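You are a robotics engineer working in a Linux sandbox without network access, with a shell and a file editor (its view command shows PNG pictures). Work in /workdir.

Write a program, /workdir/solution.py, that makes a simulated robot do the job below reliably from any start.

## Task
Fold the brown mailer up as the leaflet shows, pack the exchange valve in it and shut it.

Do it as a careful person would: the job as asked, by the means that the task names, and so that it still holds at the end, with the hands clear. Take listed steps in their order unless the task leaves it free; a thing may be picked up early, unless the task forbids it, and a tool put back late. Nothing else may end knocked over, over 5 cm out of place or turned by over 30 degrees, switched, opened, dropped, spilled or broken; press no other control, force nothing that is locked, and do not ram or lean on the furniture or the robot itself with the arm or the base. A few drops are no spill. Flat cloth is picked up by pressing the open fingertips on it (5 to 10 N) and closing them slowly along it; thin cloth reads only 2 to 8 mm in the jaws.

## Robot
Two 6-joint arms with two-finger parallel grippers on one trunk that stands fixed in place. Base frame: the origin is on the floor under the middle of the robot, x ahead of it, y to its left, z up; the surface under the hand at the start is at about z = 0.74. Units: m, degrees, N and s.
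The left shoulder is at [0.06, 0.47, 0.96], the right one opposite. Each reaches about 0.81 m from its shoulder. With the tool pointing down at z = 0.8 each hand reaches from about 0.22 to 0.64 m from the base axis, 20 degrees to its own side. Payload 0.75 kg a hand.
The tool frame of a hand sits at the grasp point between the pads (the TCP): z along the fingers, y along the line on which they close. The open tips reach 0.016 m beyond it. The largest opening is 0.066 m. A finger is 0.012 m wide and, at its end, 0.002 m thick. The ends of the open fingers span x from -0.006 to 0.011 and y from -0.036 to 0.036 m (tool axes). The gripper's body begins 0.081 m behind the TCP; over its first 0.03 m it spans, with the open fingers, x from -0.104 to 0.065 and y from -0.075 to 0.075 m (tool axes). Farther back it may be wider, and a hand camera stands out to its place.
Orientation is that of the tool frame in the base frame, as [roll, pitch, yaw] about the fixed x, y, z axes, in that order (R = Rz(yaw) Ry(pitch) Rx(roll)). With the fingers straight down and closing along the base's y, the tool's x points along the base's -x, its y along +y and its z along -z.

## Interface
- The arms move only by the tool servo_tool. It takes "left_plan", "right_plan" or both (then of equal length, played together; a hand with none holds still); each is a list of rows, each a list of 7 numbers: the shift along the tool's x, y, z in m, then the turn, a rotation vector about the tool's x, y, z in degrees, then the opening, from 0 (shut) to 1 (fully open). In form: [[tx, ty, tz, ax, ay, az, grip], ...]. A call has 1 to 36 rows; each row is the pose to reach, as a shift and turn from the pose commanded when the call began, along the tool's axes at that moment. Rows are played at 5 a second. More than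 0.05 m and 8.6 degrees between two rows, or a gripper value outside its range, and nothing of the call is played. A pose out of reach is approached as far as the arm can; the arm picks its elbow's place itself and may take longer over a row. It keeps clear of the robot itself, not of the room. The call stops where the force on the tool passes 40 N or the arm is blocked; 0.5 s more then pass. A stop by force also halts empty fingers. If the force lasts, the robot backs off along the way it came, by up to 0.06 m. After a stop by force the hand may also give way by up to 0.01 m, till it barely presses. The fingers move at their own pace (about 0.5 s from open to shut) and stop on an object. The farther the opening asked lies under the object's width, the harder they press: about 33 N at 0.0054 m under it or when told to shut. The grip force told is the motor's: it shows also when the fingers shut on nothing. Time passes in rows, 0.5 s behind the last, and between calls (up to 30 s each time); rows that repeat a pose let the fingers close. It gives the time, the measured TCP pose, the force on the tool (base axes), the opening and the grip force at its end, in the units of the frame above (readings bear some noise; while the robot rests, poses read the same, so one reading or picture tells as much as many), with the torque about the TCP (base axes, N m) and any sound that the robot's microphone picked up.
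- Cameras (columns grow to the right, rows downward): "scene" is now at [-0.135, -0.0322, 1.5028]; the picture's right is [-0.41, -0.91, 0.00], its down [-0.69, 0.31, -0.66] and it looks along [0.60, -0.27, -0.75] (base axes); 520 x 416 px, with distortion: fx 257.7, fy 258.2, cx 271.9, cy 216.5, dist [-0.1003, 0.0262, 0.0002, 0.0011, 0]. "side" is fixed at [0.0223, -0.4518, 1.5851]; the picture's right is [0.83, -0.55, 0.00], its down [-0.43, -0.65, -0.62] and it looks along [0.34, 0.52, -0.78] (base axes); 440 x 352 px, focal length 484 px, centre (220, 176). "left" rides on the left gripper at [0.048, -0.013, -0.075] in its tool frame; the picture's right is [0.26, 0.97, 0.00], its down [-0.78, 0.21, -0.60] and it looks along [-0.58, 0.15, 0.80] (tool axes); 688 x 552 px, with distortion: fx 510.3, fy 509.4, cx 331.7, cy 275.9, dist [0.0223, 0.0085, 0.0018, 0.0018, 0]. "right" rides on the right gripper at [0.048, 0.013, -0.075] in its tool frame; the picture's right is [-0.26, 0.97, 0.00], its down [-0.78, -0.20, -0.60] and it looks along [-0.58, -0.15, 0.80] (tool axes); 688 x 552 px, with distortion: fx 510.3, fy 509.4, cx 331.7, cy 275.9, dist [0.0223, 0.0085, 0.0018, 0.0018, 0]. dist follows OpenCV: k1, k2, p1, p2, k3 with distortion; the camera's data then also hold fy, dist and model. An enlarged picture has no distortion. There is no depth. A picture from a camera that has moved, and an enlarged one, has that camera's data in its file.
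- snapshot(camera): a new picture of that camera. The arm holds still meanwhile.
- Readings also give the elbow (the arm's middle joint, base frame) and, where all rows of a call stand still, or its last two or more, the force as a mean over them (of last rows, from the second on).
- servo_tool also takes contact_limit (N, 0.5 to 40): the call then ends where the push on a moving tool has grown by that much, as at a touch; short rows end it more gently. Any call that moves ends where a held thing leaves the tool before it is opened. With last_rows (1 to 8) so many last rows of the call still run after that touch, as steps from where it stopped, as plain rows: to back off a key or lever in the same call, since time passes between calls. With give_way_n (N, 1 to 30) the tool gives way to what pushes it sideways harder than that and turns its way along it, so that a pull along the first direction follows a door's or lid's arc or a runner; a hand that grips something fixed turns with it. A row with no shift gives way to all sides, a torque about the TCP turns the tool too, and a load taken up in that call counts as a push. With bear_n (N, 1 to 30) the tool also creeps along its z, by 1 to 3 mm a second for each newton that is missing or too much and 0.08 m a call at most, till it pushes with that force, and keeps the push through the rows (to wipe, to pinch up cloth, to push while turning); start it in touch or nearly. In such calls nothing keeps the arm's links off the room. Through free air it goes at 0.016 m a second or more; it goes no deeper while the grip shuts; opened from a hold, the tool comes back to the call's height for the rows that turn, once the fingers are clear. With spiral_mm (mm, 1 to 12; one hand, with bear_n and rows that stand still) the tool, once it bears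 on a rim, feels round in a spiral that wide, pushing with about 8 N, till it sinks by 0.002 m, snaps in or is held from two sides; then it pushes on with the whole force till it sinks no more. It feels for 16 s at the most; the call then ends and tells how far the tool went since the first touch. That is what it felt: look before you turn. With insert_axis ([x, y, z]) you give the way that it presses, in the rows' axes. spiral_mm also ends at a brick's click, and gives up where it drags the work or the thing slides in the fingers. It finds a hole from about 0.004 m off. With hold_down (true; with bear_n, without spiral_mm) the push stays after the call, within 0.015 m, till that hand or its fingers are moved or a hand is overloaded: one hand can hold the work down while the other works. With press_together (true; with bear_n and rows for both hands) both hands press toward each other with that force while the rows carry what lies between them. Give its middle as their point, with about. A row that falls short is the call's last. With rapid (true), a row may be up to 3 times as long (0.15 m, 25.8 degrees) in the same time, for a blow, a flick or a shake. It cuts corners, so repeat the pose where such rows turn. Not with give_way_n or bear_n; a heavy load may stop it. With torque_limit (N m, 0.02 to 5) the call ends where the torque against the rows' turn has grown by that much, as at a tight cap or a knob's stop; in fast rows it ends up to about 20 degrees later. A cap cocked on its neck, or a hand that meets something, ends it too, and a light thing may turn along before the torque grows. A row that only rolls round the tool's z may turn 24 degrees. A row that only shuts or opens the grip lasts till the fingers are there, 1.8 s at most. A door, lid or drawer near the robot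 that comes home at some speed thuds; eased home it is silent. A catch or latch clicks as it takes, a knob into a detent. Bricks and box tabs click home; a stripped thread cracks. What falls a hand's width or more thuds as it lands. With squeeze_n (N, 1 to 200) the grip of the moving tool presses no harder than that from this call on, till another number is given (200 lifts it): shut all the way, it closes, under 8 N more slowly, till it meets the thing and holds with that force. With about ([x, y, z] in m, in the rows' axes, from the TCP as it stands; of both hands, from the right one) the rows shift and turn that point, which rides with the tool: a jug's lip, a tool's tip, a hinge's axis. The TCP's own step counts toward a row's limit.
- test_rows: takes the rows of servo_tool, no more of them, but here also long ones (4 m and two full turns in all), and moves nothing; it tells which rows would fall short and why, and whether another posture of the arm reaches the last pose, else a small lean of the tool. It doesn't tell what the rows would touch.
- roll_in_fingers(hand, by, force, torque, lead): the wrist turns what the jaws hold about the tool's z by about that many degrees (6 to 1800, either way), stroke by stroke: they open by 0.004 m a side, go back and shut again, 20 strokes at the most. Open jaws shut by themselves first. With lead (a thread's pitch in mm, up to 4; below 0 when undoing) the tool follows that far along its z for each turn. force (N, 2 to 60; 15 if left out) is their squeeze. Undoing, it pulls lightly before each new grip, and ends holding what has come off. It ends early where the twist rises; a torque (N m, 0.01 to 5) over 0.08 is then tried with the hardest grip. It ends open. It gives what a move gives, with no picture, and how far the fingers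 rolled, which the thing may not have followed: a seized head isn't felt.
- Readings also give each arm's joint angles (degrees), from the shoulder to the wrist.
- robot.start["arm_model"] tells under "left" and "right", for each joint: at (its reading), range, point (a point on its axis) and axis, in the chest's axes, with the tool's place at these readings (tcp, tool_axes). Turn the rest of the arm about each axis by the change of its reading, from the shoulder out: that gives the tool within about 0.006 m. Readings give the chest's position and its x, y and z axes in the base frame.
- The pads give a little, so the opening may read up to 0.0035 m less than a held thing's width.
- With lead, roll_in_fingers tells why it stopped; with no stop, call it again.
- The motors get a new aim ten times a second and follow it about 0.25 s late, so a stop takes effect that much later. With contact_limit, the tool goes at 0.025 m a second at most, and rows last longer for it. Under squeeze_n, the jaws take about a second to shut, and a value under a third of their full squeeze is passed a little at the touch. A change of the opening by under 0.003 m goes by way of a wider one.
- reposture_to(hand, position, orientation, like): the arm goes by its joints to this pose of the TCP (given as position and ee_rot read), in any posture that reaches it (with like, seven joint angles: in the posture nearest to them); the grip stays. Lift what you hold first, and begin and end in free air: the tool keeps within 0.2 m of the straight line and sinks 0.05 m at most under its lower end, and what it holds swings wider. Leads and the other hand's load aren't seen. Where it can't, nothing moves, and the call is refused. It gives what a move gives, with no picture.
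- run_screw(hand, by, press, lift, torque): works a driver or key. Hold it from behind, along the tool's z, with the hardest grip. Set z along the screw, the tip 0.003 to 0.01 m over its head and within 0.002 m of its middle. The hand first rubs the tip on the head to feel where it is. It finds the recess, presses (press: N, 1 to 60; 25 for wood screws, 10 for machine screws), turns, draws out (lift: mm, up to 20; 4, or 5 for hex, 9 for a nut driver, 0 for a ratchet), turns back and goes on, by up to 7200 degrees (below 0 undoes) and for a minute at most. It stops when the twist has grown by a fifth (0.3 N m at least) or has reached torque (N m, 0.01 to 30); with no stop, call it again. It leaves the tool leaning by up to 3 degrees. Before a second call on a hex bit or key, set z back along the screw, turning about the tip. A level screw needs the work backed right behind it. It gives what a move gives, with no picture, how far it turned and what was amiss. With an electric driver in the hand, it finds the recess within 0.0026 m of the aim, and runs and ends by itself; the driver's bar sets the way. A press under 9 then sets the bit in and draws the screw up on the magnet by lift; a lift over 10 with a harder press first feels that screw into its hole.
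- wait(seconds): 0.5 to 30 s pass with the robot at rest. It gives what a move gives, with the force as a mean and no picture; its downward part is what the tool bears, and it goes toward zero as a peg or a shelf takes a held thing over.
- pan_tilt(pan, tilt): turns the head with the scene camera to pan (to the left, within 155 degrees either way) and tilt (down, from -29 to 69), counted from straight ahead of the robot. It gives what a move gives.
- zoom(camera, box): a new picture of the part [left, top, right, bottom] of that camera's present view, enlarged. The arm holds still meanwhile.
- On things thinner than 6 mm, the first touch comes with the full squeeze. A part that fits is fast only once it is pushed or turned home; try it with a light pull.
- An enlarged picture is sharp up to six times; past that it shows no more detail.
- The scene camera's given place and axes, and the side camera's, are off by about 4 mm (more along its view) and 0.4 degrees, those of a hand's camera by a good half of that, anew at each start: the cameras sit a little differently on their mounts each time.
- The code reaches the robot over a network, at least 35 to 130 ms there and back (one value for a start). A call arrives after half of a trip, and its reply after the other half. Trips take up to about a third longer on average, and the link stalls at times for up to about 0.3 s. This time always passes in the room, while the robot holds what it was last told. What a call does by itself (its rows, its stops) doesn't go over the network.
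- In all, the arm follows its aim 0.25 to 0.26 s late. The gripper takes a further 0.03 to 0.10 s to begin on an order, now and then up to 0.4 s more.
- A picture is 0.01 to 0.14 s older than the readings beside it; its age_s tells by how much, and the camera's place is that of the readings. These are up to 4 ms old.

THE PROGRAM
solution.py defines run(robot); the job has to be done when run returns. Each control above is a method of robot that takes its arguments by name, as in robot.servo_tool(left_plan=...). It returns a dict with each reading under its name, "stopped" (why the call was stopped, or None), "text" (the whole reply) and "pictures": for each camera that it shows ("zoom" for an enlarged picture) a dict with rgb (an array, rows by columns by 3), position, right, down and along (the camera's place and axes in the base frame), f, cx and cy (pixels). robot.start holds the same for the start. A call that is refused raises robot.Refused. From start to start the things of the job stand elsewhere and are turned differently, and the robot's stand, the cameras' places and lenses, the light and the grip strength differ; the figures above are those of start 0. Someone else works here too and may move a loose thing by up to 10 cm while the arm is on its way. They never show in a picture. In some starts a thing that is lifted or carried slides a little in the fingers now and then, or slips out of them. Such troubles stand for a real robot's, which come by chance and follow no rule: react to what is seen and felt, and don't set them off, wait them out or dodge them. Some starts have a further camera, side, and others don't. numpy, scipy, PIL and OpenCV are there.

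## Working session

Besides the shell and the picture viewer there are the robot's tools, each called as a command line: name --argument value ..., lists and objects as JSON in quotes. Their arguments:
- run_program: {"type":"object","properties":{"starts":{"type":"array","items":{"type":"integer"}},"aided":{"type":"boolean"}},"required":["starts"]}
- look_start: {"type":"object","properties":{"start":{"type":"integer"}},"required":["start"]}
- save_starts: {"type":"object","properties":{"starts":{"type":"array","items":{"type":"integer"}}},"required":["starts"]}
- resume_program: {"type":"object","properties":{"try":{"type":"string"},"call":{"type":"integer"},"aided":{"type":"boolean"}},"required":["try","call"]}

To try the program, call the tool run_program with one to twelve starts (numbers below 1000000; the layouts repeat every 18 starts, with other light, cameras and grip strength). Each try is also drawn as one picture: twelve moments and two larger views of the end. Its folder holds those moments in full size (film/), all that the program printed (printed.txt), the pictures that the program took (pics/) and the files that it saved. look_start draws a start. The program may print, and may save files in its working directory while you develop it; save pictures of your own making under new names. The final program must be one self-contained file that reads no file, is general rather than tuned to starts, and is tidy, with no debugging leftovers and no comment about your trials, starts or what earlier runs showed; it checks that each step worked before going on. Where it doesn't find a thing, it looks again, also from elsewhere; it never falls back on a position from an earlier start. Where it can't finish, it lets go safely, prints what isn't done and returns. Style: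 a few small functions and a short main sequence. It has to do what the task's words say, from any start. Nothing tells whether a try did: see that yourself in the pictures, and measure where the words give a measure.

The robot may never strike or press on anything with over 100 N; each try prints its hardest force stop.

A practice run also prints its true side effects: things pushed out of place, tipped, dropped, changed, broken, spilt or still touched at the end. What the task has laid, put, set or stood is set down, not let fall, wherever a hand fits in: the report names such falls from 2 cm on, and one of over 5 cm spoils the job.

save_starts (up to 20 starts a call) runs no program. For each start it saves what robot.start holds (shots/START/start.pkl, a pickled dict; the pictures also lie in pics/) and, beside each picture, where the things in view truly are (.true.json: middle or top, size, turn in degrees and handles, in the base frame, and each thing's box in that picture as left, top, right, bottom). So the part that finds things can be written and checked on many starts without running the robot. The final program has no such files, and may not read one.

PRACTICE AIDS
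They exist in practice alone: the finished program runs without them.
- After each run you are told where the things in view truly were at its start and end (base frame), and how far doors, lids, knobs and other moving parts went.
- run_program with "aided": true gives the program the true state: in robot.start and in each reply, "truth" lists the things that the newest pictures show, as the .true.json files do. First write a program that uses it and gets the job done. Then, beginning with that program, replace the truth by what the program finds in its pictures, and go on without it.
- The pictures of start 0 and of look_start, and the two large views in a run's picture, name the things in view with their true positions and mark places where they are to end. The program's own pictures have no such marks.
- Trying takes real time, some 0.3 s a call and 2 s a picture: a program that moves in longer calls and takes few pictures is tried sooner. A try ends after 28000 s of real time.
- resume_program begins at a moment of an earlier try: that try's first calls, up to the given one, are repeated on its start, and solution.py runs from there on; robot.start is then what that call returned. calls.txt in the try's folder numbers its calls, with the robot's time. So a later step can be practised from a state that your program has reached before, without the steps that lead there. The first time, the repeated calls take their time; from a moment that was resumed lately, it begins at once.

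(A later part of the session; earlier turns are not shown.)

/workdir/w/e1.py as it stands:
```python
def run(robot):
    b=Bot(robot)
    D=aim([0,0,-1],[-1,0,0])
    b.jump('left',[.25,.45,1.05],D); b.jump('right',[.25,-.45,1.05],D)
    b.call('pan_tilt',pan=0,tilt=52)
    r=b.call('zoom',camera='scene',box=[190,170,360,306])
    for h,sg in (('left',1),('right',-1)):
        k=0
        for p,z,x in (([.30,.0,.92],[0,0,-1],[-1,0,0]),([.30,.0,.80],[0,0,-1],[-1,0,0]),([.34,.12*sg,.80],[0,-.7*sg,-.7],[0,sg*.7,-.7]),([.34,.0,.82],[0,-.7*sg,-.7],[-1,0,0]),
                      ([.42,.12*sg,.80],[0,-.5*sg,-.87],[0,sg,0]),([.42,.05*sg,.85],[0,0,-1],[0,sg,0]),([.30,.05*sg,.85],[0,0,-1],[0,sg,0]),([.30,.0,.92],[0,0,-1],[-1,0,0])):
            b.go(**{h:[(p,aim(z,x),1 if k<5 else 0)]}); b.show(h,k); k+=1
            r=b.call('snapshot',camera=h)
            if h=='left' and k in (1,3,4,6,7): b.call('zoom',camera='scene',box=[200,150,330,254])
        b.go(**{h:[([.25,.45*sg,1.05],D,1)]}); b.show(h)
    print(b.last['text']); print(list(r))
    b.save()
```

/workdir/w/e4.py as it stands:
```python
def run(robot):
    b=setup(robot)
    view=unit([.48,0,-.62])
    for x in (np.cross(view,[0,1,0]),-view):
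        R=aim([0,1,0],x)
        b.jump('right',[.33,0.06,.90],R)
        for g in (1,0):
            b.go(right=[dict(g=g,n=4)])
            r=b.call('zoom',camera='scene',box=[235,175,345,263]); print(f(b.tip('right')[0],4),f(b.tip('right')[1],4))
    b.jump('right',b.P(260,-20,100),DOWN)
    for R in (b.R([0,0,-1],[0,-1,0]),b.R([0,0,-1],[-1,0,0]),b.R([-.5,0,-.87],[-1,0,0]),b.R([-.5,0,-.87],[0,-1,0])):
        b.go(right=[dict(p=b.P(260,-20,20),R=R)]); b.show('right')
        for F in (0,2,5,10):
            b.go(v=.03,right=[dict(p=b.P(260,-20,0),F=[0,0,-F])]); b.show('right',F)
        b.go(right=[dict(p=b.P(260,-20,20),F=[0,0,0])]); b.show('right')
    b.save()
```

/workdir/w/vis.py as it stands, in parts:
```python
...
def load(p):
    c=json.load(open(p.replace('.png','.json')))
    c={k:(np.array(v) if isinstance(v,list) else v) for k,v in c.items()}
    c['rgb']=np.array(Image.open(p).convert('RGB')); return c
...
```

```bash
cd /workdir && cat p/dev.py p/c_steps.py p/e4.py w/dry.py w/clear.py
```

```text
# ---- dev only
def f(v,n=0):
    v=np.round(np.array(v,float),n); return (v.astype(int) if n==0 else v).tolist()
TN={'front':'front wall','back':'back wall','lid':'lid','flap':'tuck flap'}
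for s_ in SIDES:
    for k_,n_ in (('front ear','front ear'),('back ear','back ear'),('outer','outer wall'),('top','wall top'),('inner','inner wall'),('wing','lid wing')): TN[k_,s_]=NAME[s_]+' '+n_
SHORT={k:(k if isinstance(k,str) else NAME[k[1]][0].upper()+''.join(w[0] for w in k[0].split())) for k in TN}
_call=Cell.call
def call_(self,control,**a):
    r=_call(self,control,**a); self.n=getattr(self,'n',0)+1
    if 'truth' in r:
        self.truth={**getattr(self,'truth',{}),**{t['name'].replace('brown mailer ',''):t for t in r['truth']}}; self.seen={t['name'].replace('brown mailer ','') for t in r['truth']}
    for l in r.get('text','').split('\n'):
        if l.startswith('sound') or 'short' in l or 'click' in l: print('   [%s]'%l[:150])
    STATES[self.n]=pickle.dumps(({s:vars(a) for s,a in self.arms.items()},{k:v for k,v in vars(self).items() if k not in('robot','reading','arms')}))
    STATES[self.n,'r']={k:v for k,v in r.items() if k not in('pictures','truth','text')}
    pickle.dump(STATES,open('states.pkl','wb'))
    return r
Cell.call=call_
import pickle,base64
STATES={}
def restore(robot):
    c=Cell(robot); arms,rest=pickle.loads(base64.b64decode(RESUME))
    for s in SIDES: vars(c.arms[s]).update(arms[s])
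    vars(c).update(rest); return c
def true_state(c):
    t=c.truth; m=t['brown mailer']; yaw=m['yaw']
    if 'left outer wall' in c.seen and 'right outer wall' in c.seen:
        d=np.subtract(t['right outer wall']['centre'],t['left outer wall']['centre']); y=np.degrees(np.arctan2(d[1],d[0]))
        if abs(y-yaw)<1.5: yaw=y
    return (1000*m['centre'][0],1000*m['centre'][1],yaw),{k:t[n]['now'] for k,n in TN.items() if n in t}
def tell(c,tag='',hands=()):
    p,a=true_state(c); m=c.truth['brown mailer']
    s='%d %s box %s%s %s'%(c.n,tag,f(p,1),' tilt%s z%s'%(m['tilt'],m['centre'][2]) if m['tilt'] else '',' '.join('%s%s%d'%(SHORT[k],'=' if TN[k] in c.seen else '~',round(v)) for k,v in a.items() if abs(v)>1.5))
    for h in hands: s+=' |%s err%s F%s w%.1f'%(NAME[h][0],f(c.tips(h)[:3,3]-c.aim(h)[:3,3]),f(c.box[:3,:3].T@c.reading[NAME[h]+'_force']),c.width(h))
    print(s)
def peek(c,box=(165,120,375,288)):
    c.call('zoom',camera='scene',box=list(box))
def look(c,tag=''):
    peek(c); p,c.angles=true_state(c); c.box=place(*p); tell(c,tag)
def setup(robot):
    if robot.start['time_s']>1: return restore(robot)
    c=Cell(robot)
    c.arms[LEFT].offset=vec(1.71,0.28,-0.08,-6.26,-3.85,-1.5); c.arms[LEFT].shift=vec(-14.01,-5.67,2.06)
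    c.arms[RIGHT].offset=vec(0.3,0.24,-0.29,-0.82,0.33,-1.06); c.arms[RIGHT].shift=vec(.62,.66,.66)
    for s in SIDES: c.jump(s,place(340,0,-90)@pose((s*250,0,170),tool(s,25)))
    c.call('pan_tilt',pan=0,tilt=52)
    look(c,'start')
    return c


# ---------------------------------------------------------------- moves

FREE = dict(force=(0, 0, 0), rows=2)


def corner(R, grip=0, toward=(0, 0, -1)):
    """From the middle of the fingertips to the lowest inner corner of the finger that lies that way."""
    y = R[:, 1] * np.sign(R[:, 1] @ toward + 1e-9)
    return y * grip / 2 + R[:, 0] * (2.5 + 6 * np.clip(-10 * R[2, 0], -1, 1))


def rest_place(side):
    return vec(side * 290, -15, 200)


def enter(c, side, R, flip=False):
    """Takes up an orientation out at the side, where the hand has room to swing."""
    c.jump(side, c.box @ pose(rest_place(side), R), flip)


def park(c, *sides):
    c.move({s: [dict(p=rest_place(s))] for s in sides}, speed=190)


def press(c, spots, force):
    """Puts shut fingertips on the card and presses; spots gives (x, y, orientation) for each hand."""
    ways = {}
    for s, (x, y, R) in spots.items():
        enter(c, s, R)
        p = vec(x, y, CARD + 2 * abs(R[2, 1])) - corner(R)
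        ways[s] = [dict(p=p + (0, 0, 130), grip=0), dict(p=p + (0, 0, 10)), dict(p=p, speed=30),
                   dict(force=(0, 0, -force), rows=3)]
    c.move(ways)


def let_go(c, *sides):
    c.move({s: [FREE, dict(by=vec(0, 0, 10), speed=50), dict(by=vec(0, 0, 120)), dict(p=rest_place(s), speed=190)]
            for s in sides})


def drag(c, goal):
    """Slides the blank over the table with a fingertip on each outer side wall."""
    press(c, {s: (s * 128, 0, tool(s, 25)) for s in SIDES}, 6)
    step = np.linalg.inv(c.box) @ goal
    ways = {}
    for s in SIDES:
        T = step @ c.aim(s)
        along = T[:3, 3] - c.aim(s)[:3, 3]
        ways[s] = [dict(force=2.5 * unit(along) - (0, 0, 6)), dict(T=T, rows=15)]
    c.move(ways, speed=100)
    c.box = goal
    let_go(c, *SIDES)


def pry(c, side, panel, crease, spot, inward, R, push, upto):
    """Lifts a flat panel by friction: a fingertip pushes on its cut edge and swings up round the crease.

    The other hand is pressing the blank down and takes up most of the push.
    """
    inward, spot = unit(inward), vec(*spot, 0)
    off = corner(R, JAWS, -inward)
    start = spot - 5 * inward - off
    c.move({side: [dict(p=start + (0, 0, 110), R=R, grip=JAWS), dict(p=start + (0, 0, 8)),
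                   dict(p=start - (0, 0, 1), speed=20), dict(force=(0, 0, -3), rows=2)]})
    table = vec(0, 0, c.tips(side)[2, 3] + off[2])
    hold = c.box[:3, :3].T @ c.arms[-side].force
    way = [dict(p=start + table, force=(0, 0, -1.5), rows=2), dict(p=spot + table - off, rows=3),
           dict(force=push * inward - (0, 0, 1.5), rows=4)]
    _, away, at, _ = PANELS[crease]
    lever = spot[:2] @ away - at
    peak = 2 * np.ptp(PANELS[crease][3] @ away[::-1]) / lever
    for a in range(3, upto + 1, 3):
        T = folded(panel, {**c.angles, crease: a})
        force = np.interp(a, (30, 60), (push, push / 2)) * inward + (0, 0, peak * np.interp(a, (0, 15, 25, 45), (.3, 1, 1, .55)))
        way.append(dict(p=carry(T, spot) + table - off, force=T[:3, :3] @ force))
    c.move({side: way, -side: [dict(rows=5), dict(force=hold - .6 * push * inward, rows=4), dict(rows=10),
                               dict(force=hold, rows=max(1, len(way) - 13))]})
    tell(c,'pry %.1f'%table[2],SIDES)


def raise_lid(c):
    press(c, {RIGHT: (-10, -28, tool(RIGHT, 40, -8))}, 18)
    R = rz(19) @ tool(LEFT, 35, 10)
    enter(c, LEFT, R)
    pry(c, LEFT, 'lid', 'back', (-100, 220), (.33, -.94, 0), R, 10, 93)
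    c.call('wait', seconds=3)
    c.move({LEFT: [FREE, dict(by=vec(-70, 0, 50)), dict(p=rest_place(LEFT))]})
    let_go(c, RIGHT)


def fold_front(c):
    press(c, {RIGHT: (-5, 10, tool(RIGHT, 35, 5, 80))}, 20)
    R = tool(LEFT, 28, -8)
    enter(c, LEFT, R)
    pry(c, LEFT, 'front', 'front', (-45, -117), (0, 1, 0), R, 19, 45)
    off = corner(R, JAWS, (0, -1, 0))

    def on_face(a, push):
        T = folded('front', {'front': a})
        return dict(p=carry(T, (-45, np.interp(a, (55, 100), (-112, -103)), 0)) - off, force=T[:3, 2] * push)

    c.move({LEFT: [on_face(a, 3.5) for a in range(55, 151, 5)]})
    tell(c,'over',SIDES)
    c.call('wait', seconds=8); tell(c)
    c.move({LEFT: [on_face(a, 0) for a in range(140, 69, -10)] + [dict(by=vec(-20, 0, 90)), dict(p=rest_place(LEFT))]})
    let_go(c, RIGHT)


def fold_back(c):
    press(c, {RIGHT: (20, -25, tool(RIGHT, 20, 0, 75))}, 15)
    grasp = pose((-102, 197, CARD / 2), rx(-90) @ tool(LEFT, 70))

    def at(a, down=0):
        T = folded('lid', {'back': a})
        return dict(T=T @ grasp, force=T[:3, 2] * 1.5 * (down > 0) - T[:3, 1] * down)

    a = c.angles['back']
    T = at(a)['T']
    enter(c, LEFT, T[:3, :3], flip=True)
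    c.move({LEFT: [dict(p=T[:3, 3] - (70, 0, 0), grip=JAWS), dict(T=T, speed=80), dict(grip=0), dict(rows=2)]})
    tell(c,'pinch',SIDES)
    c.move({LEFT: [at(b, np.interp(b, (60, 95), (0, 5))) for b in np.linspace(a, 95, 12)]}); tell(c,'95',SIDES)
    let_go(c, RIGHT)
    c.move({LEFT: [at(b, np.interp(b, (95, 148), (5, 1))) for b in np.linspace(100, 148, 12)]}); tell(c,'148',[LEFT]); peek(c)
    c.call('wait', seconds=8)
    c.move({LEFT: [at(b) for b in np.linspace(143, 88, 10)] + [dict(grip=JAWS), dict(by=vec(-70, 0, 0))]})
    park(c, LEFT)


def fold_ears(c, s):
    press(c, {-s: (-s * 128, 0, tool(-s, 25))}, 15)
    for wall, y, R, upto in (('back', 92, tool(s, 58), 140), ('front', -90, tool(s, 20, 0, 45), 150)):
        ear = (wall + ' ear', s)

        def at(a, push=0):
            T = folded(ear, {**c.angles, ear: a})
            return dict(p=carry(T, (s * 134, y, -6)), force=T[:3, 2] * push)

        enter(c, s, R)
        first = at(-15)['p']
        c.move({s: [dict(p=first + (s * 60, 0, 70 if wall == 'back' else 110), grip=0), dict(p=first + (s * 25, 0, 15)),
                    dict(p=first)] + [at(a, 1.5) for a in range(0, upto + 1, 10)]}, speed=100)
        tell(c,wall,[s]); c.call('wait', seconds=6)
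        c.move({s: [at(a) for a in range(upto - 15, 59, -15)] + [dict(by=vec(s * 50, 0, 60)), dict(p=rest_place(s))]})
    let_go(c, -s)


def fold_side(c, s):
    press(c, {-s: (-s * 10, -20, tool(-s, 20, 0, 75))}, 18)
    inner, top, outer = ('inner', s), ('top', s), ('outer', s)

    def hand(lean):
        return ry(s * lean) @ tool(s, 0, np.interp(lean, (5, 45), (12, 0)), 90)

    enter(c, s, hand(45), flip=True)
    pry(c, s, inner, top, (s * 219, 0), (-s, 0, 0), hand(45), 13, 48)
    c.move({s: [FREE, dict(by=vec(s * 45, 0, 5))]})
    tell(c,'free')

    def at(o, m, r, lean, push=0):
        T = folded(inner, {outer: o, top: m / 2, inner: m / 2})
        p, R = carry(T, (s * (163 + r), -30, 0)), hand(lean)
        grip = 0 if o < 90 else min(JAWS, (100 - s * p[0]) / np.cos(np.radians(lean)), 1.6 * (m - 30))
        return dict(p=p - corner(R, grip, (-s, 0, 0)), R=R, grip=grip, force=T[:3, 2] * push)

    way = [dict(p=(s * 235, -30, 8), grip=0, R=hand(50)), dict(p=(s * 208, -30, 7), speed=40)]
    way += [at(o, 30, np.interp(o, (0, 45), (48, 40)), 50, 1.5) for o in range(6, 91, 6)]
    c.move({s: way}); tell(c,'outer up',[s])
    for part in (range(40,91,10),range(100,141,10),range(150,181,5)):
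        c.move({s: [at(90, m, 40, np.interp(m, (30, 70, 90, 135, 170), (50, 40, 28, 15, 4))) for m in part]}); tell(c,'roll',[s]); peek(c)
    c.move({s: [dict(grip=0), dict(rows=3)]}); tell(c,'pinch',[s])
    c.move({s: [dict(grip=35), dict(by=vec(0, 0, 90)), dict(p=rest_place(s), R=hand(25))]})
    let_go(c, -s)
def run(robot):
    c=setup(robot)
    drag(c,place(320,45,-90)); look(c,'dragged')
    raise_lid(c); look(c,'lid')
    drag(c,place(380,30,-90)); look(c,'dragged')
    fold_front(c); look(c,'front')
    fold_back(c); look(c,'back')
    for s in SIDES: fold_ears(c,s); look(c,'ears')
    for s in SIDES: fold_side(c,s); look(c,'side')
# dry run: joints, slab, table, hand-hand
import sys,pickle,inspect; sys.path.insert(0,'/workdir/w')
import clear
src=''.join(open(f).read() for f in ['/workdir/p/a_base.py','/workdir/p/c_steps.py']+sys.argv[1:2]); exec(src)
st=pickle.load(open('/workdir/shots/4/start.pkl','rb')); LOG={}
class Rob:
    start=st
    def __getattr__(s,n): return lambda **k:{'stopped':None}
Cell.tips=Cell.aim
_o=Arm.order
def order(a):
    fn=[f.function for f in inspect.stack(0) if f.filename=='<string>']; step=fn[fn.index('run')-1]; c=C
    L=LOG.setdefault((step,a.side,'F' if a.q[4]<0 else 'N'),dict(q=[],step=0,slab=999,tab=999,hh=999)); L['q'].append(a.q)
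    if 'jump' not in fn: L['step']=max(L['step'],abs(a.q-a.prev).max())
    a.prev=a.q
    G=lambda b:{k:carry(chain(b.side,b.q)[0],v[::7]) for k,v in clear.gripper(b.side,b.grip).items()}
    g=G(a); W=np.vstack(list(g.values())); L['slab']=min(L['slab'],np.hypot(np.maximum(W[:,0]-176,0),np.maximum(W[:,2]-835,0)).min())
    L['tab']=min(L['tab'],min(v[:,2].min() for k,v in g.items() if k not in('tip','fing'))-740)
    L['hh']=min(L['hh'],cKDTree(W).query(np.vstack(list(G(c.arms[-a.side]).values())))[0].min())
    return _o(a)
Arm.order=order
def setup(r):
    global C; C=Cell(r); C.box=place(320,20,-85); return C
def look(c,tag=''): c.angles.update({'lid':{'back':42},'front':{'front':88},'back':{'back':88}}.get(tag,{}))
tell=peek=lambda *a:None
run(Rob())
for k,L in LOG.items():
    q=np.array(L['q']); print(*k,'q3 %d..%d q4 %d..%d q5 %d..%d'%tuple(np.c_[q.min(0),q.max(0)][3:].ravel()),'q2max %d step %d slab %d table %d hands %d'%(q[:,2].max(),L['step'],L['slab'],L['tab'],L['hh']))
import sys; sys.path.insert(0,'/workdir/p')
from a_base import *
def blk(x0,x1,y0,y1,d0,d1,s=5):
    g=np.stack(np.meshgrid(*[np.linspace(a,b,max(2,int(abs(b-a)/s)+1)) for a,b in((x0,x1),(y0,y1),(-d0,-d1))]),-1).reshape(-1,3); return g
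def gripper(side,g):
    fing=np.vstack([blk(max(-28,-3.5-.36*d),min(28,8.5+.29*d),s*(g/2+min(7,.105*d)),s*(g/2+min(28,2+.4*d)),d,d,4) for d in range(30,91,4) for s in(1,-1)])
    tip=np.vstack([blk(-3.5-.36*d,8.5+.29*d,s*(g/2+.105*d),s*(g/2+2+.4*d),d,d,3) for d in range(0,30,3) for s in(1,-1)])
    return dict(tip=tip,fing=fing,rail=blk(-18,29,-75,75,90,116),cam=blk(29,62,13*side-11,13*side+11,87,107),mount=blk(-115,-38,-21,21,110,155),wrist=blk(-38,25,-26,26,116,235,8))
def cloud(side,T,g,box):
    P={k:carry(T,v) for k,v in gripper(side,g).items()}
    q=joints_for(side,box@T)[0]; pts=carry(np.linalg.inv(box),chain(side,q)[1])
    ax=np.linspace(pts[2],pts[3],30); P['arm']=np.vstack([ax+d*25*e for e in np.eye(3) for d in(1,-1)])
    return P,q
def pdist(P,name,ang):
    L=carry(np.linalg.inv(folded(name,ang)),P); o=PANELS[name][3]; a=o; b=np.roll(o,-1,0); p=L[:,None,:2]
    t=np.clip(((p-a)*(b-a)).sum(-1)/((b-a)**2).sum(-1),0,1); d=np.linalg.norm(p-a-t[...,None]*(b-a),axis=-1).min(1)
    ins=(((a[:,1]>p[...,1])!=(b[:,1]>p[...,1]))&(p[...,0]<(b[:,0]-a[:,0])*(p[...,1]-a[:,1])/(b[:,1]-a[:,1]+1e-9)+a[:,0])).sum(1)%2
    return np.hypot(np.where(ins,0,d),np.maximum(abs(L[:,2]-1.5)-1.5,0)).min()
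def report(tag,ang,hands,box=place(375,20,-90),lim=14,leaf=None,quiet=False):
    out=[]; C={}; qs=''
    for s,(T,g) in hands.items():
        try: C[s],q=cloud(s,T,g,box)
        except Trouble: out.append('%s UNREACHABLE'%NAME[s]); continue
        qs+=' q%s%s'%(NAME[s][0],np.round(q).astype(int).tolist())
        for k,P in C[s].items():
            W=carry(box,P); D={}
            if k not in('tip',): D['table']=P[:,2].min()
            D['slab']=np.hypot(np.maximum(W[:,0]-176,0),np.maximum(W[:,2]-835,0)).min()
            if leaf: D['leaf']=((leaf-W[:,0])*.94+(W[:,2]-740)*.34).min()
            if k!='tip':
                for n in PANELS:
                    if abs(folded(n,ang)-np.eye(4)).max()>.01: D[n if isinstance(n,str) else NAME[n[1]][0].upper()+n[0]]=pdist(P,n,ang)
            out+=['%s.%s-%s %d'%(NAME[s][0],k,n,d) for n,d in D.items() if d<(lim if k!='fing' else min(lim,6))]
    if len(C)==2:
        t={k:cKDTree(v) for k,v in C[RIGHT].items()}
        d=min((t[b].query(P)[0].min(),a,b) for a,P in C[LEFT].items() for b in t)
        if d[0]<45: out.append('HANDS %d %s-%s'%d)
    print(tag,'' if quiet else qs,'|',', '.join(out))
```

```bash
cd /workdir && sed -i 's/press(c, {-s: (-s \* 10, -20, tool(-s, 20, 0, 75))}, 18)/press(c, {-s: (-s * 18, -20, tool(-s, 30, 0, 70))}, 20)/; s/tool(RIGHT, 35, 5, 80)/tool(RIGHT, 35, 5, 70)/' p/c_steps.py && python w/dry.py p/e4.py && ./mk p/e4.py
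```

```text
drag -1 N q3 26..56 q4 19..62 q5 -101..-59 q2max 135 step 10 slab 52 table 68 hands 111
drag 1 N q3 24..44 q4 24..60 q5 -87..-56 q2max 125 step 5 slab 68 table 68 hands 111
raise_lid 1 N q3 32..81 q4 12..46 q5 -108..-57 q2max 136 step 15 slab 29 table 42 hands 44
raise_lid -1 N q3 39..50 q4 38..62 q5 -86..-60 q2max 136 step 7 slab 142 table 55 hands 44
fold_front 1 N q3 34..45 q4 37..62 q5 -162..-128 q2max 116 step 8 slab 103 table 35 hands 35
fold_front -1 N q3 22..62 q4 10..54 q5 -99..-54 q2max 127 step 14 slab 26 table 60 hands 13
fold_back 1 N q3 13..21 q4 38..60 q5 -150..-116 q2max 113 step 7 slab 58 table 62 hands 96
fold_back -1 F q3 -116..-38 q4 -94..-58 q5 -59..109 q2max 139 step 11 slab 38 table 14 hands 99
fold_ears 1 N q3 20..98 q4 27..65 q5 -142..-63 q2max 127 step 5 slab 64 table 39 hands 98
fold_ears -1 N q3 21..95 q4 25..73 q5 -147..-72 q2max 127 step 5 slab 61 table 39 hands 101
fold_side 1 N q3 26..38 q4 29..57 q5 -158..-123 q2max 117 step 7 slab 63 table 44 hands 149
fold_side -1 F q3 -167..-90 q4 -69..-33 q5 -70..40 q2max 131 step 15 slab 56 table 7 hands 18
fold_side -1 N q3 31..49 q4 26..62 q5 -167..-133 q2max 120 step 6 slab 62 table 44 hands 150
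fold_side 1 F q3 -167..-82 q4 -74..-31 q5 -67..45 q2max 128 step 16 slab 56 table 7 hands 22
```

run_program --starts '[4]' --aided true

```text
start 4: the program crashed; ended at 78 s after 31 calls; force stops 1, the hardest at 40 N; side effects: mailer is still touched; picture: runs/023_start4/film.png
truly, at the start (base frame, m): brown mailer middle [0.32, 0.021, 0.741], turned -83.0 degrees; exchange valve middle [0.491, -0.175, 0.763], turned 6.0 degrees; brown mailer inside top [0.324, 0.021, 0.743], turned -83.0 degrees; brown mailer right wall top middle [0.339, -0.138, 0.741], turned to 0.0 degrees (shut 90.0, open 0.0); brown mailer right inner wall middle [0.342, -0.17, 0.741], turned to 0.0 degrees (shut 90.0, open 0.0); brown mailer right outer wall middle [0.335, -0.106, 0.741], turned to -0.0 degrees (shut 90.0, open 0.0); brown mailer right front ear middle [0.248, -0.109, 0.741], turned to -0.0 degrees (shut 90.0, open 0.0); brown mailer left outer wall middle [0.306, 0.148, 0.741], turned to -0.0 degrees (shut 90.0, open 0.0); brown mailer left back ear middle [0.393, 0.151, 0.741], turned to 0.0 degrees (shut 90.0, open 0.0); brown mailer left wall top middle [0.302, 0.18, 0.741], turned to 0.0 degrees (shut 90.0, open 0.0); brown mailer right back ear middle [0.42, -0.09, 0.741], turned to 0.0 degrees (shut 90.0, open 0.0); brown mailer left inner wall middle [0.299, 0.211, 0.741], turned to 0.0 degrees (shut 90.0, open 0.0); brown mailer left front ear middle [0.221, 0.131, 0.741], turned to -0.0 degrees (shut 90.0, open 0.0); brown mailer back wall middle [0.408, 0.031, 0.741], turned to -0.0 degrees (shut 90.0, open 0.0); brown mailer front wall middle [0.233, 0.011, 0.741], turned to 0.0 degrees (shut 90.0, open 0.0); brown mailer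 left lid wing middle [0.483, 0.148, 0.741], turned to 0.0 degrees (shut 90.0, open 0.0)
truly, at the end (base frame, m): brown mailer middle [0.36, 0.032, 0.741], turned -89.0 degrees; exchange valve middle [0.495, -0.176, 0.763], turned 6.0 degrees; brown mailer inside top [0.364, 0.032, 0.743], turned -89.0 degrees; brown mailer front wall middle [0.272, 0.031, 0.742], turned to 1.2 degrees (shut 90.0, open 0.0); brown mailer left front ear middle [0.271, 0.152, 0.742], turned to 0.1 degrees (shut 90.0, open 0.0); brown mailer back wall middle [0.448, 0.034, 0.746], turned to 9.8 degrees (shut 90.0, open 0.0); brown mailer left outer wall middle [0.358, 0.16, 0.742], turned to 0.1 degrees (shut 90.0, open 0.0); brown mailer right outer wall middle [0.363, -0.095, 0.742], turned to 0.5 degrees (shut 90.0, open 0.0); brown mailer left wall top middle [0.357, 0.192, 0.742], turned to 0.4 degrees (shut 90.0, open 0.0); brown mailer right front ear middle [0.276, -0.09, 0.742], turned to 0.0 degrees (shut 90.0, open 0.0); brown mailer right back ear middle [0.449, -0.087, 0.746], turned to 0.0 degrees (shut 90.0, open 0.0); brown mailer left back ear middle [0.444, 0.155, 0.746], turned to 0.0 degrees (shut 90.0, open 0.0); brown mailer right wall top middle [0.363, -0.128, 0.742], turned to 0.3 degrees (shut 90.0, open 0.0); brown mailer lid middle [0.532, 0.036, 0.764], turned to 2.5 degrees (shut 90.0, open 0.0); brown mailer left inner wall middle [0.356, 0.224, 0.742], turned to -0.0 degrees (shut 90.0, open 0.0); brown mailer right inner wall middle [0.364, -0.159, 0.742], turned to 0.0 degrees (shut 90.0, open 0.0)
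truly, parts that move: brown mailer right wall top turns from 90 (shut) to 0 (open) degrees: 0 at the start, 0 to 0.6 on the way, 0.3 at the end; brown mailer right inner wall turns from 90 (shut) to 0 (open) degrees: 0 at the start, 0 to 0.1 on the way, 0 at the end; brown mailer right outer wall turns from 90 (shut) to 0 (open) degrees: -0 at the start, -0 to 0.5 on the way, 0.5 at the end; brown mailer right front ear turns from 90 (shut) to 0 (open) degrees: -0 at the start, -0 to -0 on the way, 0 at the end; brown mailer left outer wall turns from 90 (shut) to 0 (open) degrees: -0 at the start, -0 to 0.1 on the way, 0.1 at the end; brown mailer left back ear turns from 90 (shut) to 0 (open) degrees: 0 at the start, 0 to 0 on the way, 0 at the end; brown mailer left wall top turns from 90 (shut) to 0 (open) degrees: 0 at the start, 0 to 0.6 on the way, 0.4 at the end; brown mailer right back ear turns from 90 (shut) to 0 (open) degrees: 0 at the start, 0 to 0 on the way, 0 at the end
4 start box [320.0, 21.0, -83.5] 
10 dragged box [324.0, 40.0, -87.8] 
16 pry 0.7 box [324.0, 42.0, -88.0] back=4 lid=-2 |l err[0, -5, -6] F[2, 4, -2] w66.1 |r err[-2, 1, 0] F[0, 0, 19] w0.0
20 lid box [324.0, 42.0, -87.5] back~4 lid~-2
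26 dragged box [357.0, 32.0, -88.2] back=9 lid~-2
Traceback (most recent call last):
  File "solution.py", line 519, in run
    fold_front(c); look(c,'front')
    ~~~~~~~~~~^^^
  File "solution.py", line 435, in fold_front
    pry(c, LEFT, 'front', 'front', (-45, -117), (0, 1, 0), R, 19, 45)
    ~~~^^^^^^^^^^^^^^^^^^^^^^^^^^^^^^^^^^^^^^^^^^^^^^^^^^^^^^^^^^^^^^
  File "solution.py", line 416, in pry
    c.move({side: way, -side: [dict(rows=5), dict(force=hold - .6 * push * inward, rows=4), dict(rows=10),
    ~~~~~~^^^^^^^^^^^^^^^^^^^^^^^^^^^^^^^^^^^^^^^^^^^^^^^^^^^^^^^^^^^^^^^^^^^^^^^^^^^^^^^^^^^^^^^^^^^^^^^^
  File "solution.py", line 287, in move
    raise Trouble(f'a move was stopped ({stopped})')
<run_path>.Trouble: a move was stopped (stopped in row 12 (right hand): the force on the tool passed its limit at 40 N (the readings are from after the stop); the commanded pose is now the measured one)
```

View /workdir/runs/023_start4/film.png

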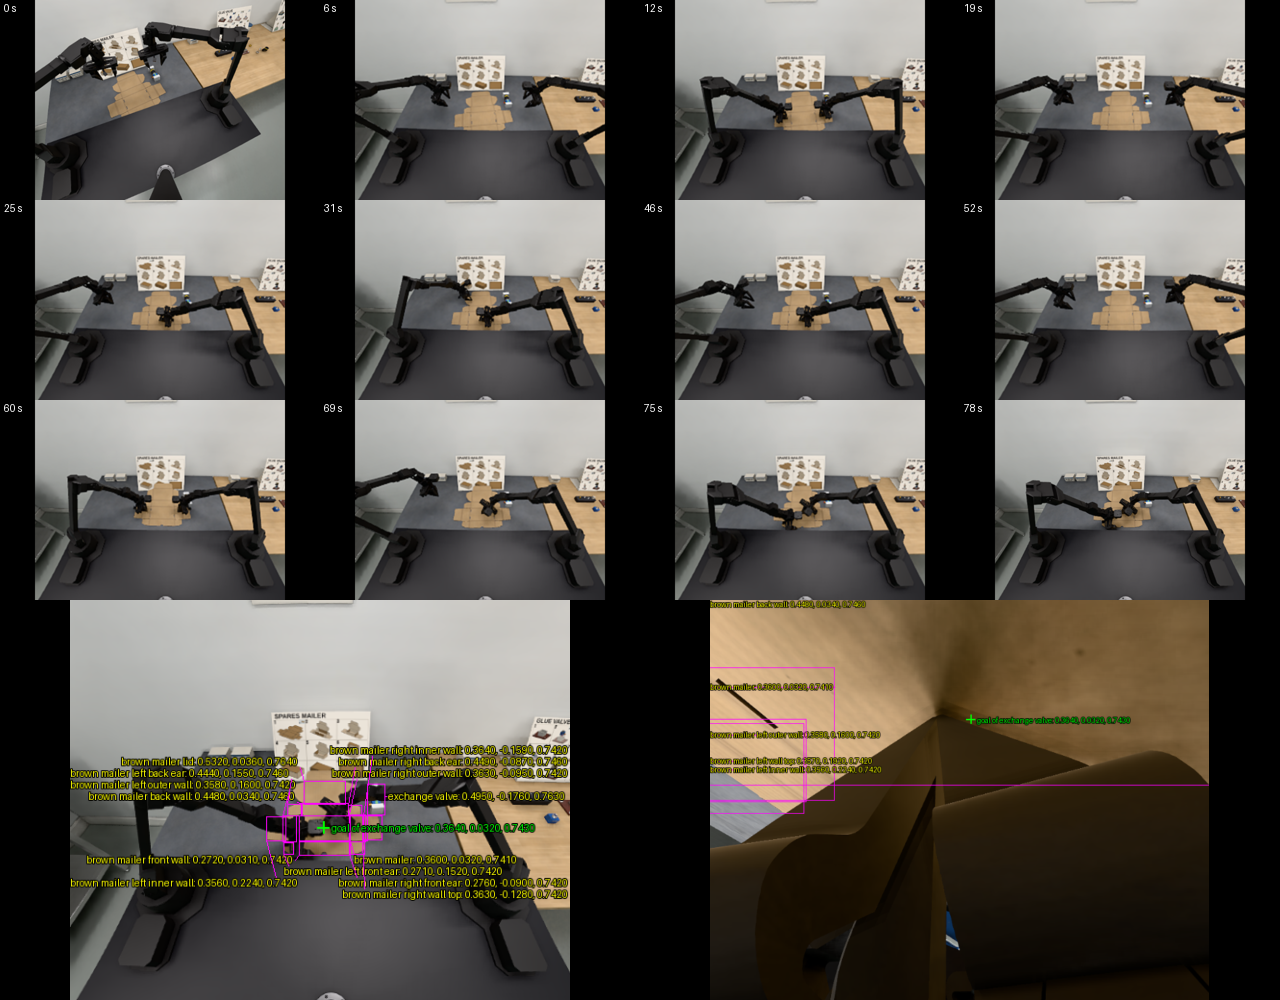

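```bash
cd /workdir && cat runs/023_start4/calls.txt | cut -c1-200; ls runs/023_start4 runs/023_start4/pics | head -60; cat p/e1.py p/e2.py
```

```text
1 2.5 s reposture_to
2 5.0 s reposture_to
3 6.3 s pan_tilt
4 6.3 s zoom
5 7.5 s reposture_to
6 8.5 s reposture_to
7 12.3 s servo_tool
8 16.1 s servo_tool
9 19.1 s servo_tool
10 19.3 s zoom
11 20.6 s reposture_to
12 25.1 s servo_tool
13 26.2 s reposture_to
14 30.8 s servo_tool
15 38.6 s servo_tool
16 40.0 s servo_tool
17 43.5 s wait
18 46.1 s servo_tool
19 49.9 s servo_tool
20 50.0 s zoom
21 51.0 s reposture_to
22 52.2 s reposture_to
23 56.0 s servo_tool
24 59.9 s servo_tool
25 62.9 s servo_tool
26 62.9 s zoom
27 64.8 s reposture_to
28 69.3 s servo_tool
29 70.4 s reposture_to
30 74.8 s servo_tool
31 77.6 s servo_tool
runs/023_start4:
calls.txt
film
film.png
pics
printed.txt
solution.py
states.pkl

runs/023_start4/pics:
000_left.json
000_left.png
000_right.json
000_right.png
000_scene.json
000_scene.png
000_side.json
000_side.png
005_zoom.json
005_zoom.png
013_zoom.json
013_zoom.png
027_zoom.json
027_zoom.png
035_zoom.json
035_zoom.png
def pry(c, side, panel, crease, spot, inward, R, upto, push, down, ff):
    inward, spot = unit(inward), vec(*spot, 0)
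    off = corner(R, JAWS, -inward)
    start = spot - 5 * inward - off
    c.move({side: [dict(p=start + (0, 0, 40), R=R, grip=JAWS,force=(0,0,0)), dict(p=start + (0, 0, 8)),
                   dict(p=start - (0, 0, 1), speed=20), dict(force=(0, 0, -3), rows=2)]})
    spot[2] = c.tips(side)[2, 3] + off[2]
    S=lambda: '%s%.1f'%(f(c.tips(side)[:3,3]+off-spot,1),true_state(c)[1][crease])
    out=['z%.1f'%spot[2]]
    c.move({side: [dict(p=start + (0, 0, spot[2]), force=(0, 0, -down), rows=2), dict(p=spot - off, speed=12),
                   dict(force=push * inward-(0,0,down), rows=4)]}); out.append(S())
    parent, away, at, _ = PANELS[crease]
    lever = spot[:2] @ away - at
    for part in ((1,2),(3,4),(7,10),np.arange(15,31,5),np.arange(35,upto+1,5)):
        way=[]
        for a in part:
            T = folded(panel, {**c.angles, crease: a})
            way.append(dict(p=carry(T, spot) - off, force=T[:3, :3] @ (push * inward + (0, 0, ff*200 / lever))))
        c.move({side: way}, speed=40); out.append('%d:'%a+S())
        if a>=10 and true_state(c)[1][crease]<2: break
    print(push,down,' '.join(out))
    return true_state(c)[1][crease]>20
def run(robot):
    c=setup(robot)
    drag(c,place(320,50,-90)); park(c,*SIDES); look(c,'dragged')
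    press(c,{RIGHT:(-10,-20,tool(RIGHT,45,-10))},20); tell(c,'held',[RIGHT])
    for out,back,push,down in ((35,10,6,2),(35,10,10,3),(15,10,6,2),(15,25,10,3)):
        if pry(c,LEFT,'lid','back',(-100,220),(.33,-.94,0),rz(19)@tool(LEFT,out,back),80,push,down,1): break
    peek(c); c.call('wait',seconds=3)
    c.move({LEFT:[dict(force=(0,0,0),rows=2),dict(by=vec(-80,0,60))]}); let_go(c,RIGHT); park(c,*SIDES); look(c,'lid')
def pry(c, side, panel, crease, spot, inward, R, upto, push, down, ff):
    inward, spot = unit(inward), vec(*spot, 0)
    off = corner(R, JAWS, -inward)
    start = spot - 5 * inward - off
    c.move({side: [dict(p=start + (0, 0, 40), R=R, grip=JAWS,force=(0,0,0)), dict(p=start + (0, 0, 8)),
                   dict(p=start - (0, 0, 1), speed=20), dict(force=(0, 0, -3), rows=2)]})
    spot[2] = c.tips(side)[2, 3] + off[2]
    S=lambda: '%s%.1f'%(f(c.tips(side)[:3,3]+off-spot,1),true_state(c)[1][crease])
    out=['z%.1f'%spot[2]]
    hold=c.box[:3,:3].T@c.arms[-side].force
    c.move({side: [dict(p=start + (0, 0, spot[2]), force=(0, 0, -down), rows=2), dict(p=spot - off, speed=12,rows=3),
                   dict(force=push * inward-(0,0,down), rows=4)],-side:[dict(rows=5),dict(force=hold-.7*push*inward,rows=4)]}); out.append(S())
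    parent, away, at, _ = PANELS[crease]
    lever = spot[:2] @ away - at
    for part in [(a-3,a) for a in range(6,55,6)]:
        way=[]
        for a in part:
            T = folded(panel, {**c.angles, crease: a})
            way.append(dict(p=carry(T, spot) - off, force=T[:3, :3] @ (push * inward + (0, 0, ff*200 / lever))))
        c.move({side: way}, speed=60); out.append('\n  %d:'%a+S()+' err%s F%s'%(f(T[:3,:3].T@(c.tips(side)-c.aim(side))[:3,3],1),f(T[:3,:3].T@c.box[:3,:3].T@c.reading['left_force'],1)))
        if a>=10 and true_state(c)[1][crease]<2: break
    print(push,down,' '.join(out)); tell(c,'',SIDES)
    c.move({side:[dict(force=(0,0,0),rows=2),dict(by=vec(0,-10,10))],-side:[dict(force=hold,rows=2)]})
    return true_state(c)[1][crease]>15
def run(robot):
    c=setup(robot)
    c.move({RIGHT:[dict(force=(0,0,-20),rows=3)]})
    for out,back,push,down in ((30,-10,12,2),(30,-10,18,2)):
        c.box=place(*true_state(c)[0])
        if pry(c,LEFT,'front','front',(-35 if out else -75,-117),(0,1,0),tool(LEFT,out,back),55,push,down,1.2): break
    peek(c); tell(c)
```

```bash
cd /workdir && for r in 017 018 019 020 021 022; do echo "== $r"; cat runs/${r}_*/printed.txt | cut -c1-420 | head -24; done
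```

```text
== 017
4 start box [320.0, 21.0, -83.5] 
9 dragged box [325.0, 45.0, -87.5] 
10 held box [325.0, 45.0, -87.5]  |r err[-2, 1, 0] F[3, -1, 13] w0.0
11 touch 1.2 box [325.0, 45.0, -87.5]  |l err[0, 2, 2] F[-3, -5, 8] w65.3
12 push box [325.0, 45.0, -87.5]  |l err[0, -1, 1] F[1, 9, -3] w65.9
13 a10 box [325.0, 45.0, -87.5]  |l err[3, -7, -2] F[1, 4, -2] w65.9
14 a30 box [325.0, 45.0, -87.5]  |l err[3, -7, -4] F[2, 4, -2] w65.9
15 a80 box [325.0, 45.0, -87.5]  |l err[0, -4, -6] F[1, 4, 0] w65.9
21 lid box [325.0, 45.0, -87.5] 
== 018
4 start box [320.0, 21.0, -83.5] 
9 dragged box [325.0, 45.0, -88.0] 
10 held box [325.0, 45.0, -88.0]  |r err[-2, 1, 0] F[3, -1, 17] w0.2
6 2 z1.0 [-1.7, -0.6, -0.3]0.0 2:[-2.1, -0.9, 4.7]1.3 4:[-2.1, -1.0, 9.4]2.4 10:[-1.7, -2.6, 26.9]6.4 30:[2.3, -28.4, 76.7]0.3
10 3 z0.6 [-2.6, -1.1, 0.6]0.3 2:[-3.0, -1.9, 5.4]1.4 4:[-3.0, -2.0, 10.3]2.5 10:[-3.0, -4.1, 26.6]6.3 30:[-3.8, -21.7, 77.5]20.6 80:[-3.5, -133.5, 153.0]72.7
29 lid box [324.0, 45.0, -87.5] back=30
== 019
34 dragged box [372.0, 33.0, -90.4] back=30
35 held box [373.0, 34.0, -90.7] back=30 |r err[-2, -1, -1] F[3, -1, 22] w0.1
12 3 z3.3 [0.8, -0.2, -0.5]0.0 10:[1.3, -0.0, 9.8]9.9 30:[-2.0, 20.7, 32.0]0.0
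39  box [373.0, 34.0, -90.7] back=30 |l err[-2, 12, 3] F[0, -1, -2] w66.0 |r err[-2, -1, -1] F[3, 2, 21] w0.1
18 3 z3.3 [0.5, -0.2, -0.2]0.0 10:[0.7, 0.1, 7.2]7.6 30:[-4.8, 25.9, 30.6]0.0
44  box [374.0, 34.0, -90.7] back=30 |l err[-5, 17, 2] F[0, -1, -1] w66.0 |r err[-1, -1, -1] F[0, 4, 20] w0.1
Traceback (most recent call last):
  File "solution.py", line 397, in run
    if pry(c,LEFT,'front','front',(-35,-117),(0,1,0),tool(LEFT,out,back),55,push,down,1.3): break
       ~~~^^^^^^^^^^^^^^^^^^^^^^^^^^^^^^^^^^^^^^^^^^^^^^^^^^^^^^^^^^^^^^^^^^^^^^^^^^^^^^^^
  File "solution.py", line 371, in pry
    c.move({side: [dict(p=start + (0, 0, 40), R=R, grip=JAWS,force=(0,0,0)), dict(p=start + (0, 0, 8)),
    ~~~~~~^^^^^^^^^^^^^^^^^^^^^^^^^^^^^^^^^^^^^^^^^^^^^^^^^^^^^^^^^^^^^^^^^^^^^^^^^^^^^^^^^^^^^^^^^^^^^
  File "solution.py", line 274, in move
    stopped = self.call('servo_tool', **plans, **options)['stopped']
              ~~~~~~~~~^^^^^^^^^^^^^^^^^^^^^^^^^^^^^^^^^^
  File "solution.py", line 290, in call_
    r=_call(self,control,**a); self.n=getattr(self,'n',0)+1
== 020
18 3 z3.2 [1.0, -0.3, -0.4]0.0 
  4:[1.1, -0.2, 2.7]3.1 err[1.1, -0.3, -1.4] F[-2.6, -6.5, -4.9] 
  8:[1.1, 0.0, 6.1]6.5 err[1.1, -0.5, -2.1] F[-1.9, -7.9, -4.9] 
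  12:[1.2, 0.8, 10.1]10.3 err[1.2, -0.4, -2.0] F[-0.2, -7.1, -6.8] 
  16:[1.0, 0.7, 11.9]12.5 err[1.0, -0.9, -4.4] F[-0.0, -5.9, -6.8] 
  20:[-4.5, 23.6, 24.7]0.0 err[-4.5, 16.7, 11.3] F[0.7, 1.4, -2.5]
42  box [373.0, 34.0, -90.7] back=30 |l err[-5, 20, 5] F[1, 1, -3] w66.0 |r err[-2, -1, -1] F[1, 2, 21] w0.0
18 3 z2.6 [1.2, 0.2, 0.2]0.0 
  4:[1.5, 0.4, 3.9]3.5 err[1.5, 0.2, -0.2] F[-2.7, -8.8, -4.1] 
  8:[1.4, 0.8, 7.0]6.8 err[1.4, 0.2, -1.0] F[-1.9, -8.2, -5.5] 
  12:[0.7, 16.9, 18.6]0.2 err[0.7, 13.7, 9.7] F[0.6, 0.1, -1.4]
48  box [374.0, 33.0, -90.9] back=30 |l err[1, 15, 7] F[1, 0, -1] w66.0 |r err[-1, 0, -1] F[1, 5, 20] w0.0
50  box [374.0, 33.0, -90.9] back=30
== 021
4 start box [320.0, 21.0, -83.5] 
   [left hand out of reach, approached as far as the arm can: row 13 (row 13: joint 6 at its end (1 is at the shoulder); short by 0.006 m and 2.0 degrees)]
   [left hand out of reach, approached as far as the arm can: row 2 (row 2: joint 6 at its end (1 is at the shoulder); short by 0.005 m and 1.0 degrees)]
Traceback (most recent call last):
  File "solution.py", line 374, in run
    c.move({s:[dict(force=F,rows=3),dict(rows=2)]})
    ~~~~~~^^^^^^^^^^^^^^^^^^^^^^^^^^^^^^^^^^^^^^^^^
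  File "solution.py", line 279, in move
    raise Trouble(f'a move was stopped ({stopped})')
<run_path>.Trouble: a move was stopped (stopped in row 4 (right hand): the force on the tool passed its limit at 40 N (the readings are from after the stop); the commanded pose is now the measured one)
== 022
12 2 z3.2 [0.0, 0.4, -0.6]0.0 
  6:[0.4, 0.6, 4.5]4.8 err[0.4, 0.3, -1.6] F[-1.4, -10.4, -4.9] 
  12:[0.2, 1.1, 10.0]10.7 err[0.2, -0.1, -2.1] F[-0.3, -10.2, -6.0] 
  18:[0.7, 1.7, 14.1]14.3 err[0.7, -0.4, -4.1] F[0.3, -7.8, -8.2] 
  24:[0.1, 3.5, 19.9]20.7 err[0.1, -0.6, -4.1] F[1.1, -7.6, -8.3] 
  30:[0.3, 5.5, 23.9]25.3 err[0.3, -0.3, -5.8] F[0.6, -7.8, -8.1] 
  36:[-12.5, 39.1, 35.7]7.7 err[-12.5, 20.8, 17.5] F[-0.4, 1.6, -0.5] 
  42:[-11.5, 39.4, 38.6]7.7 err[-11.5, 17.2, 15.8] F[0.8, 1.5, -1.5] 
  48:[-11.7, 42.2, 41.0]7.7 err[-11.7, 15.7, 15.1] F[0.7, 1.0, -1.3] 
  54:[-12.5, 44.6, 42.7]7.7 err[-12.5, 14.2, 13.6] F[0.0, 1.1, -2.1]
47  box [374.0, 34.0, -90.7] front=8 back=30 |l err[-12, 19, -4] F[0, -1, -2] w66.0 |r err[-2, -1, -1] F[1, 7, 22] w0.0
18 2 z3.3 [-0.5, 1.3, -0.8]7.6 
  6:[-0.1, 2.2, 5.0]13.3 err[-0.1, 1.8, -0.9] F[-6.0, -15.2, -2.6] 
  12:[0.6, 4.7, 12.2]20.9 err[0.6, 2.9, 0.8] F[-4.7, -14.0, -3.8] 
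  18:[0.2, 7.2, 18.4]27.6 err[0.2, 3.4, 1.7] F[-0.8, -13.3, -4.3] 
  24:[-0.0, 10.7, 24.0]34.1 err[-0.0, 4.3, 2.6] F[-0.3, -11.8, -5.6] 
  30:[-0.1, 14.0, 29.0]40.0 err[-0.1, 4.5, 2.9] F[0.9, -11.0, -5.5] 
  36:[-0.6, 19.4, 34.5]48.3 err[-0.6, 5.4, 4.9] F[1.1, -10.3, -4.3] 
  42:[-8.7, 33.4, 36.0]63.0 err[-8.7, 14.4, 9.8] F[2.1, -1.9, -4.7] 
  48:[-10.5, 36.7, 37.1]66.3 err[-10.5, 14.9, 8.4] F[0.9, -0.1, -5.4] 
  54:[-11.3, 39.1, 38.6]69.5 err[-11.3, 14.2, 6.6] F[1.9, 0.4, -4.9]
59  box [374.0, 33.0, -90.9] front=70 back=30 |l err[-11, 14, -8] F[2, -4, -3] w66.0 |r err[-1, 0, -1] F[-1, 11, 21] w0.0
61  box [374.0, 33.0, -90.9] front=34 back=30
```

```bash
cd /workdir && cat > w/st.py <<'E'
import sys,pickle,glob,numpy as np
S=pickle.load(open(glob.glob('/workdir/runs/%03d_*'%int(sys.argv[1]))[0]+'/states.pkl','rb'))
for n in map(int,sys.argv[2:]):
    r=S[n,'r']; print(n,{k:v for k,v in r.items() if any(x in k for x in('force','angles','stopped','torque')) and 'finger' not in k})
E
python w/st.py 23 12 14 15 28 30 31
```

```text
12 {'stopped': None, 'left_force': [1.5, -0.2, -0.1], 'left_torque': [0.0, -0.01, 0.03], 'left_joint angles': [6.3, -12.9, 0.0, 129.2, 34.3, 66.8, -93.3], 'right_force': [-2.6, -5.9, 22.1], 'right_torque': [0.0, 0.0, -0.04], 'right_joint angles': [60.4, 42.6, 0.0, 96.8, 81.9, 13.9, -109.3]}
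14 {'stopped': None, 'left_force': [-5.0, 3.6, 7.5], 'left_torque': [0.19, -0.06, 0.16], 'left_joint angles': [22.6, 48.9, 0.0, 79.8, 55.8, 45.4, -75.5], 'right_force': [-1.9, -7.0, 20.4], 'right_torque': [-0.01, 0.03, 0.03], 'right_joint angles': [60.5, 42.7, 0.0, 96.7, 81.3, 13.7, -109.1]}
15 {'stopped': None, 'left_force': [3.3, -1.9, -0.5], 'left_torque': [0.05, -0.01, -0.09], 'left_joint angles': [32.9, 13.0, 0.0, 108.9, 48.5, 45.4, -58.7], 'right_force': [-2.0, -4.8, 19.3], 'right_torque': [-0.02, 0.0, 0.02], 'right_joint angles': [60.5, 42.8, 0.0, 96.7, 83.1, 13.7, -110.6]}
28 {'stopped': None, 'left_force': [2.8, -0.7, 0.4], 'left_torque': [-0.02, 0.0, 0.06], 'left_joint angles': [7.9, -1.9, 0.0, 116.6, 33.9, 67.3, -90.9], 'right_force': [-2.7, -4.4, 21.0], 'right_torque': [0.11, -0.07, -0.1], 'right_joint angles': [50.5, 49.3, 0.0, 79.6, 48.1, 35.4, -144.5]}
30 {'stopped': None, 'left_force': [-5.2, 13.3, 18.0], 'left_torque': [0.35, 0.66, -0.42], 'left_joint angles': [55.9, 28.8, 0.0, 119.6, 77.0, 12.6, -100.6], 'right_force': [-2.9, -4.7, 21.9], 'right_torque': [0.07, -0.12, -0.05], 'right_joint angles': [50.4, 49.3, 0.0, 79.5, 47.9, 35.6, -144.5]}
31 {'stopped': 'stopped in row 12 (right hand): the force on the tool passed its limit at 40 N (the readings are from after the stop); the commanded pose is now the measured one', 'left_force': [-0.2, 1.2, 1.0], 'left_torque': [0.0, -0.03, 0.03], 'left_joint angles': [54.9, 28.4, 0.0, 119.4, 71.7, 12.4, -94.9], 'right_force': [0.5, 0.2, 1.7], 'right_torque': [-0.06, 0.01, 0.05], 'right_joint angles': [50.2, 49.4, 0.0, 79.2, 48.5, 36.2, -145.2], 'stopped in row 12 (right hand)': 'the force on the tool passed its limit at 40 N (the readings are from after the stop); the commanded pose is now the measured one'}
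```

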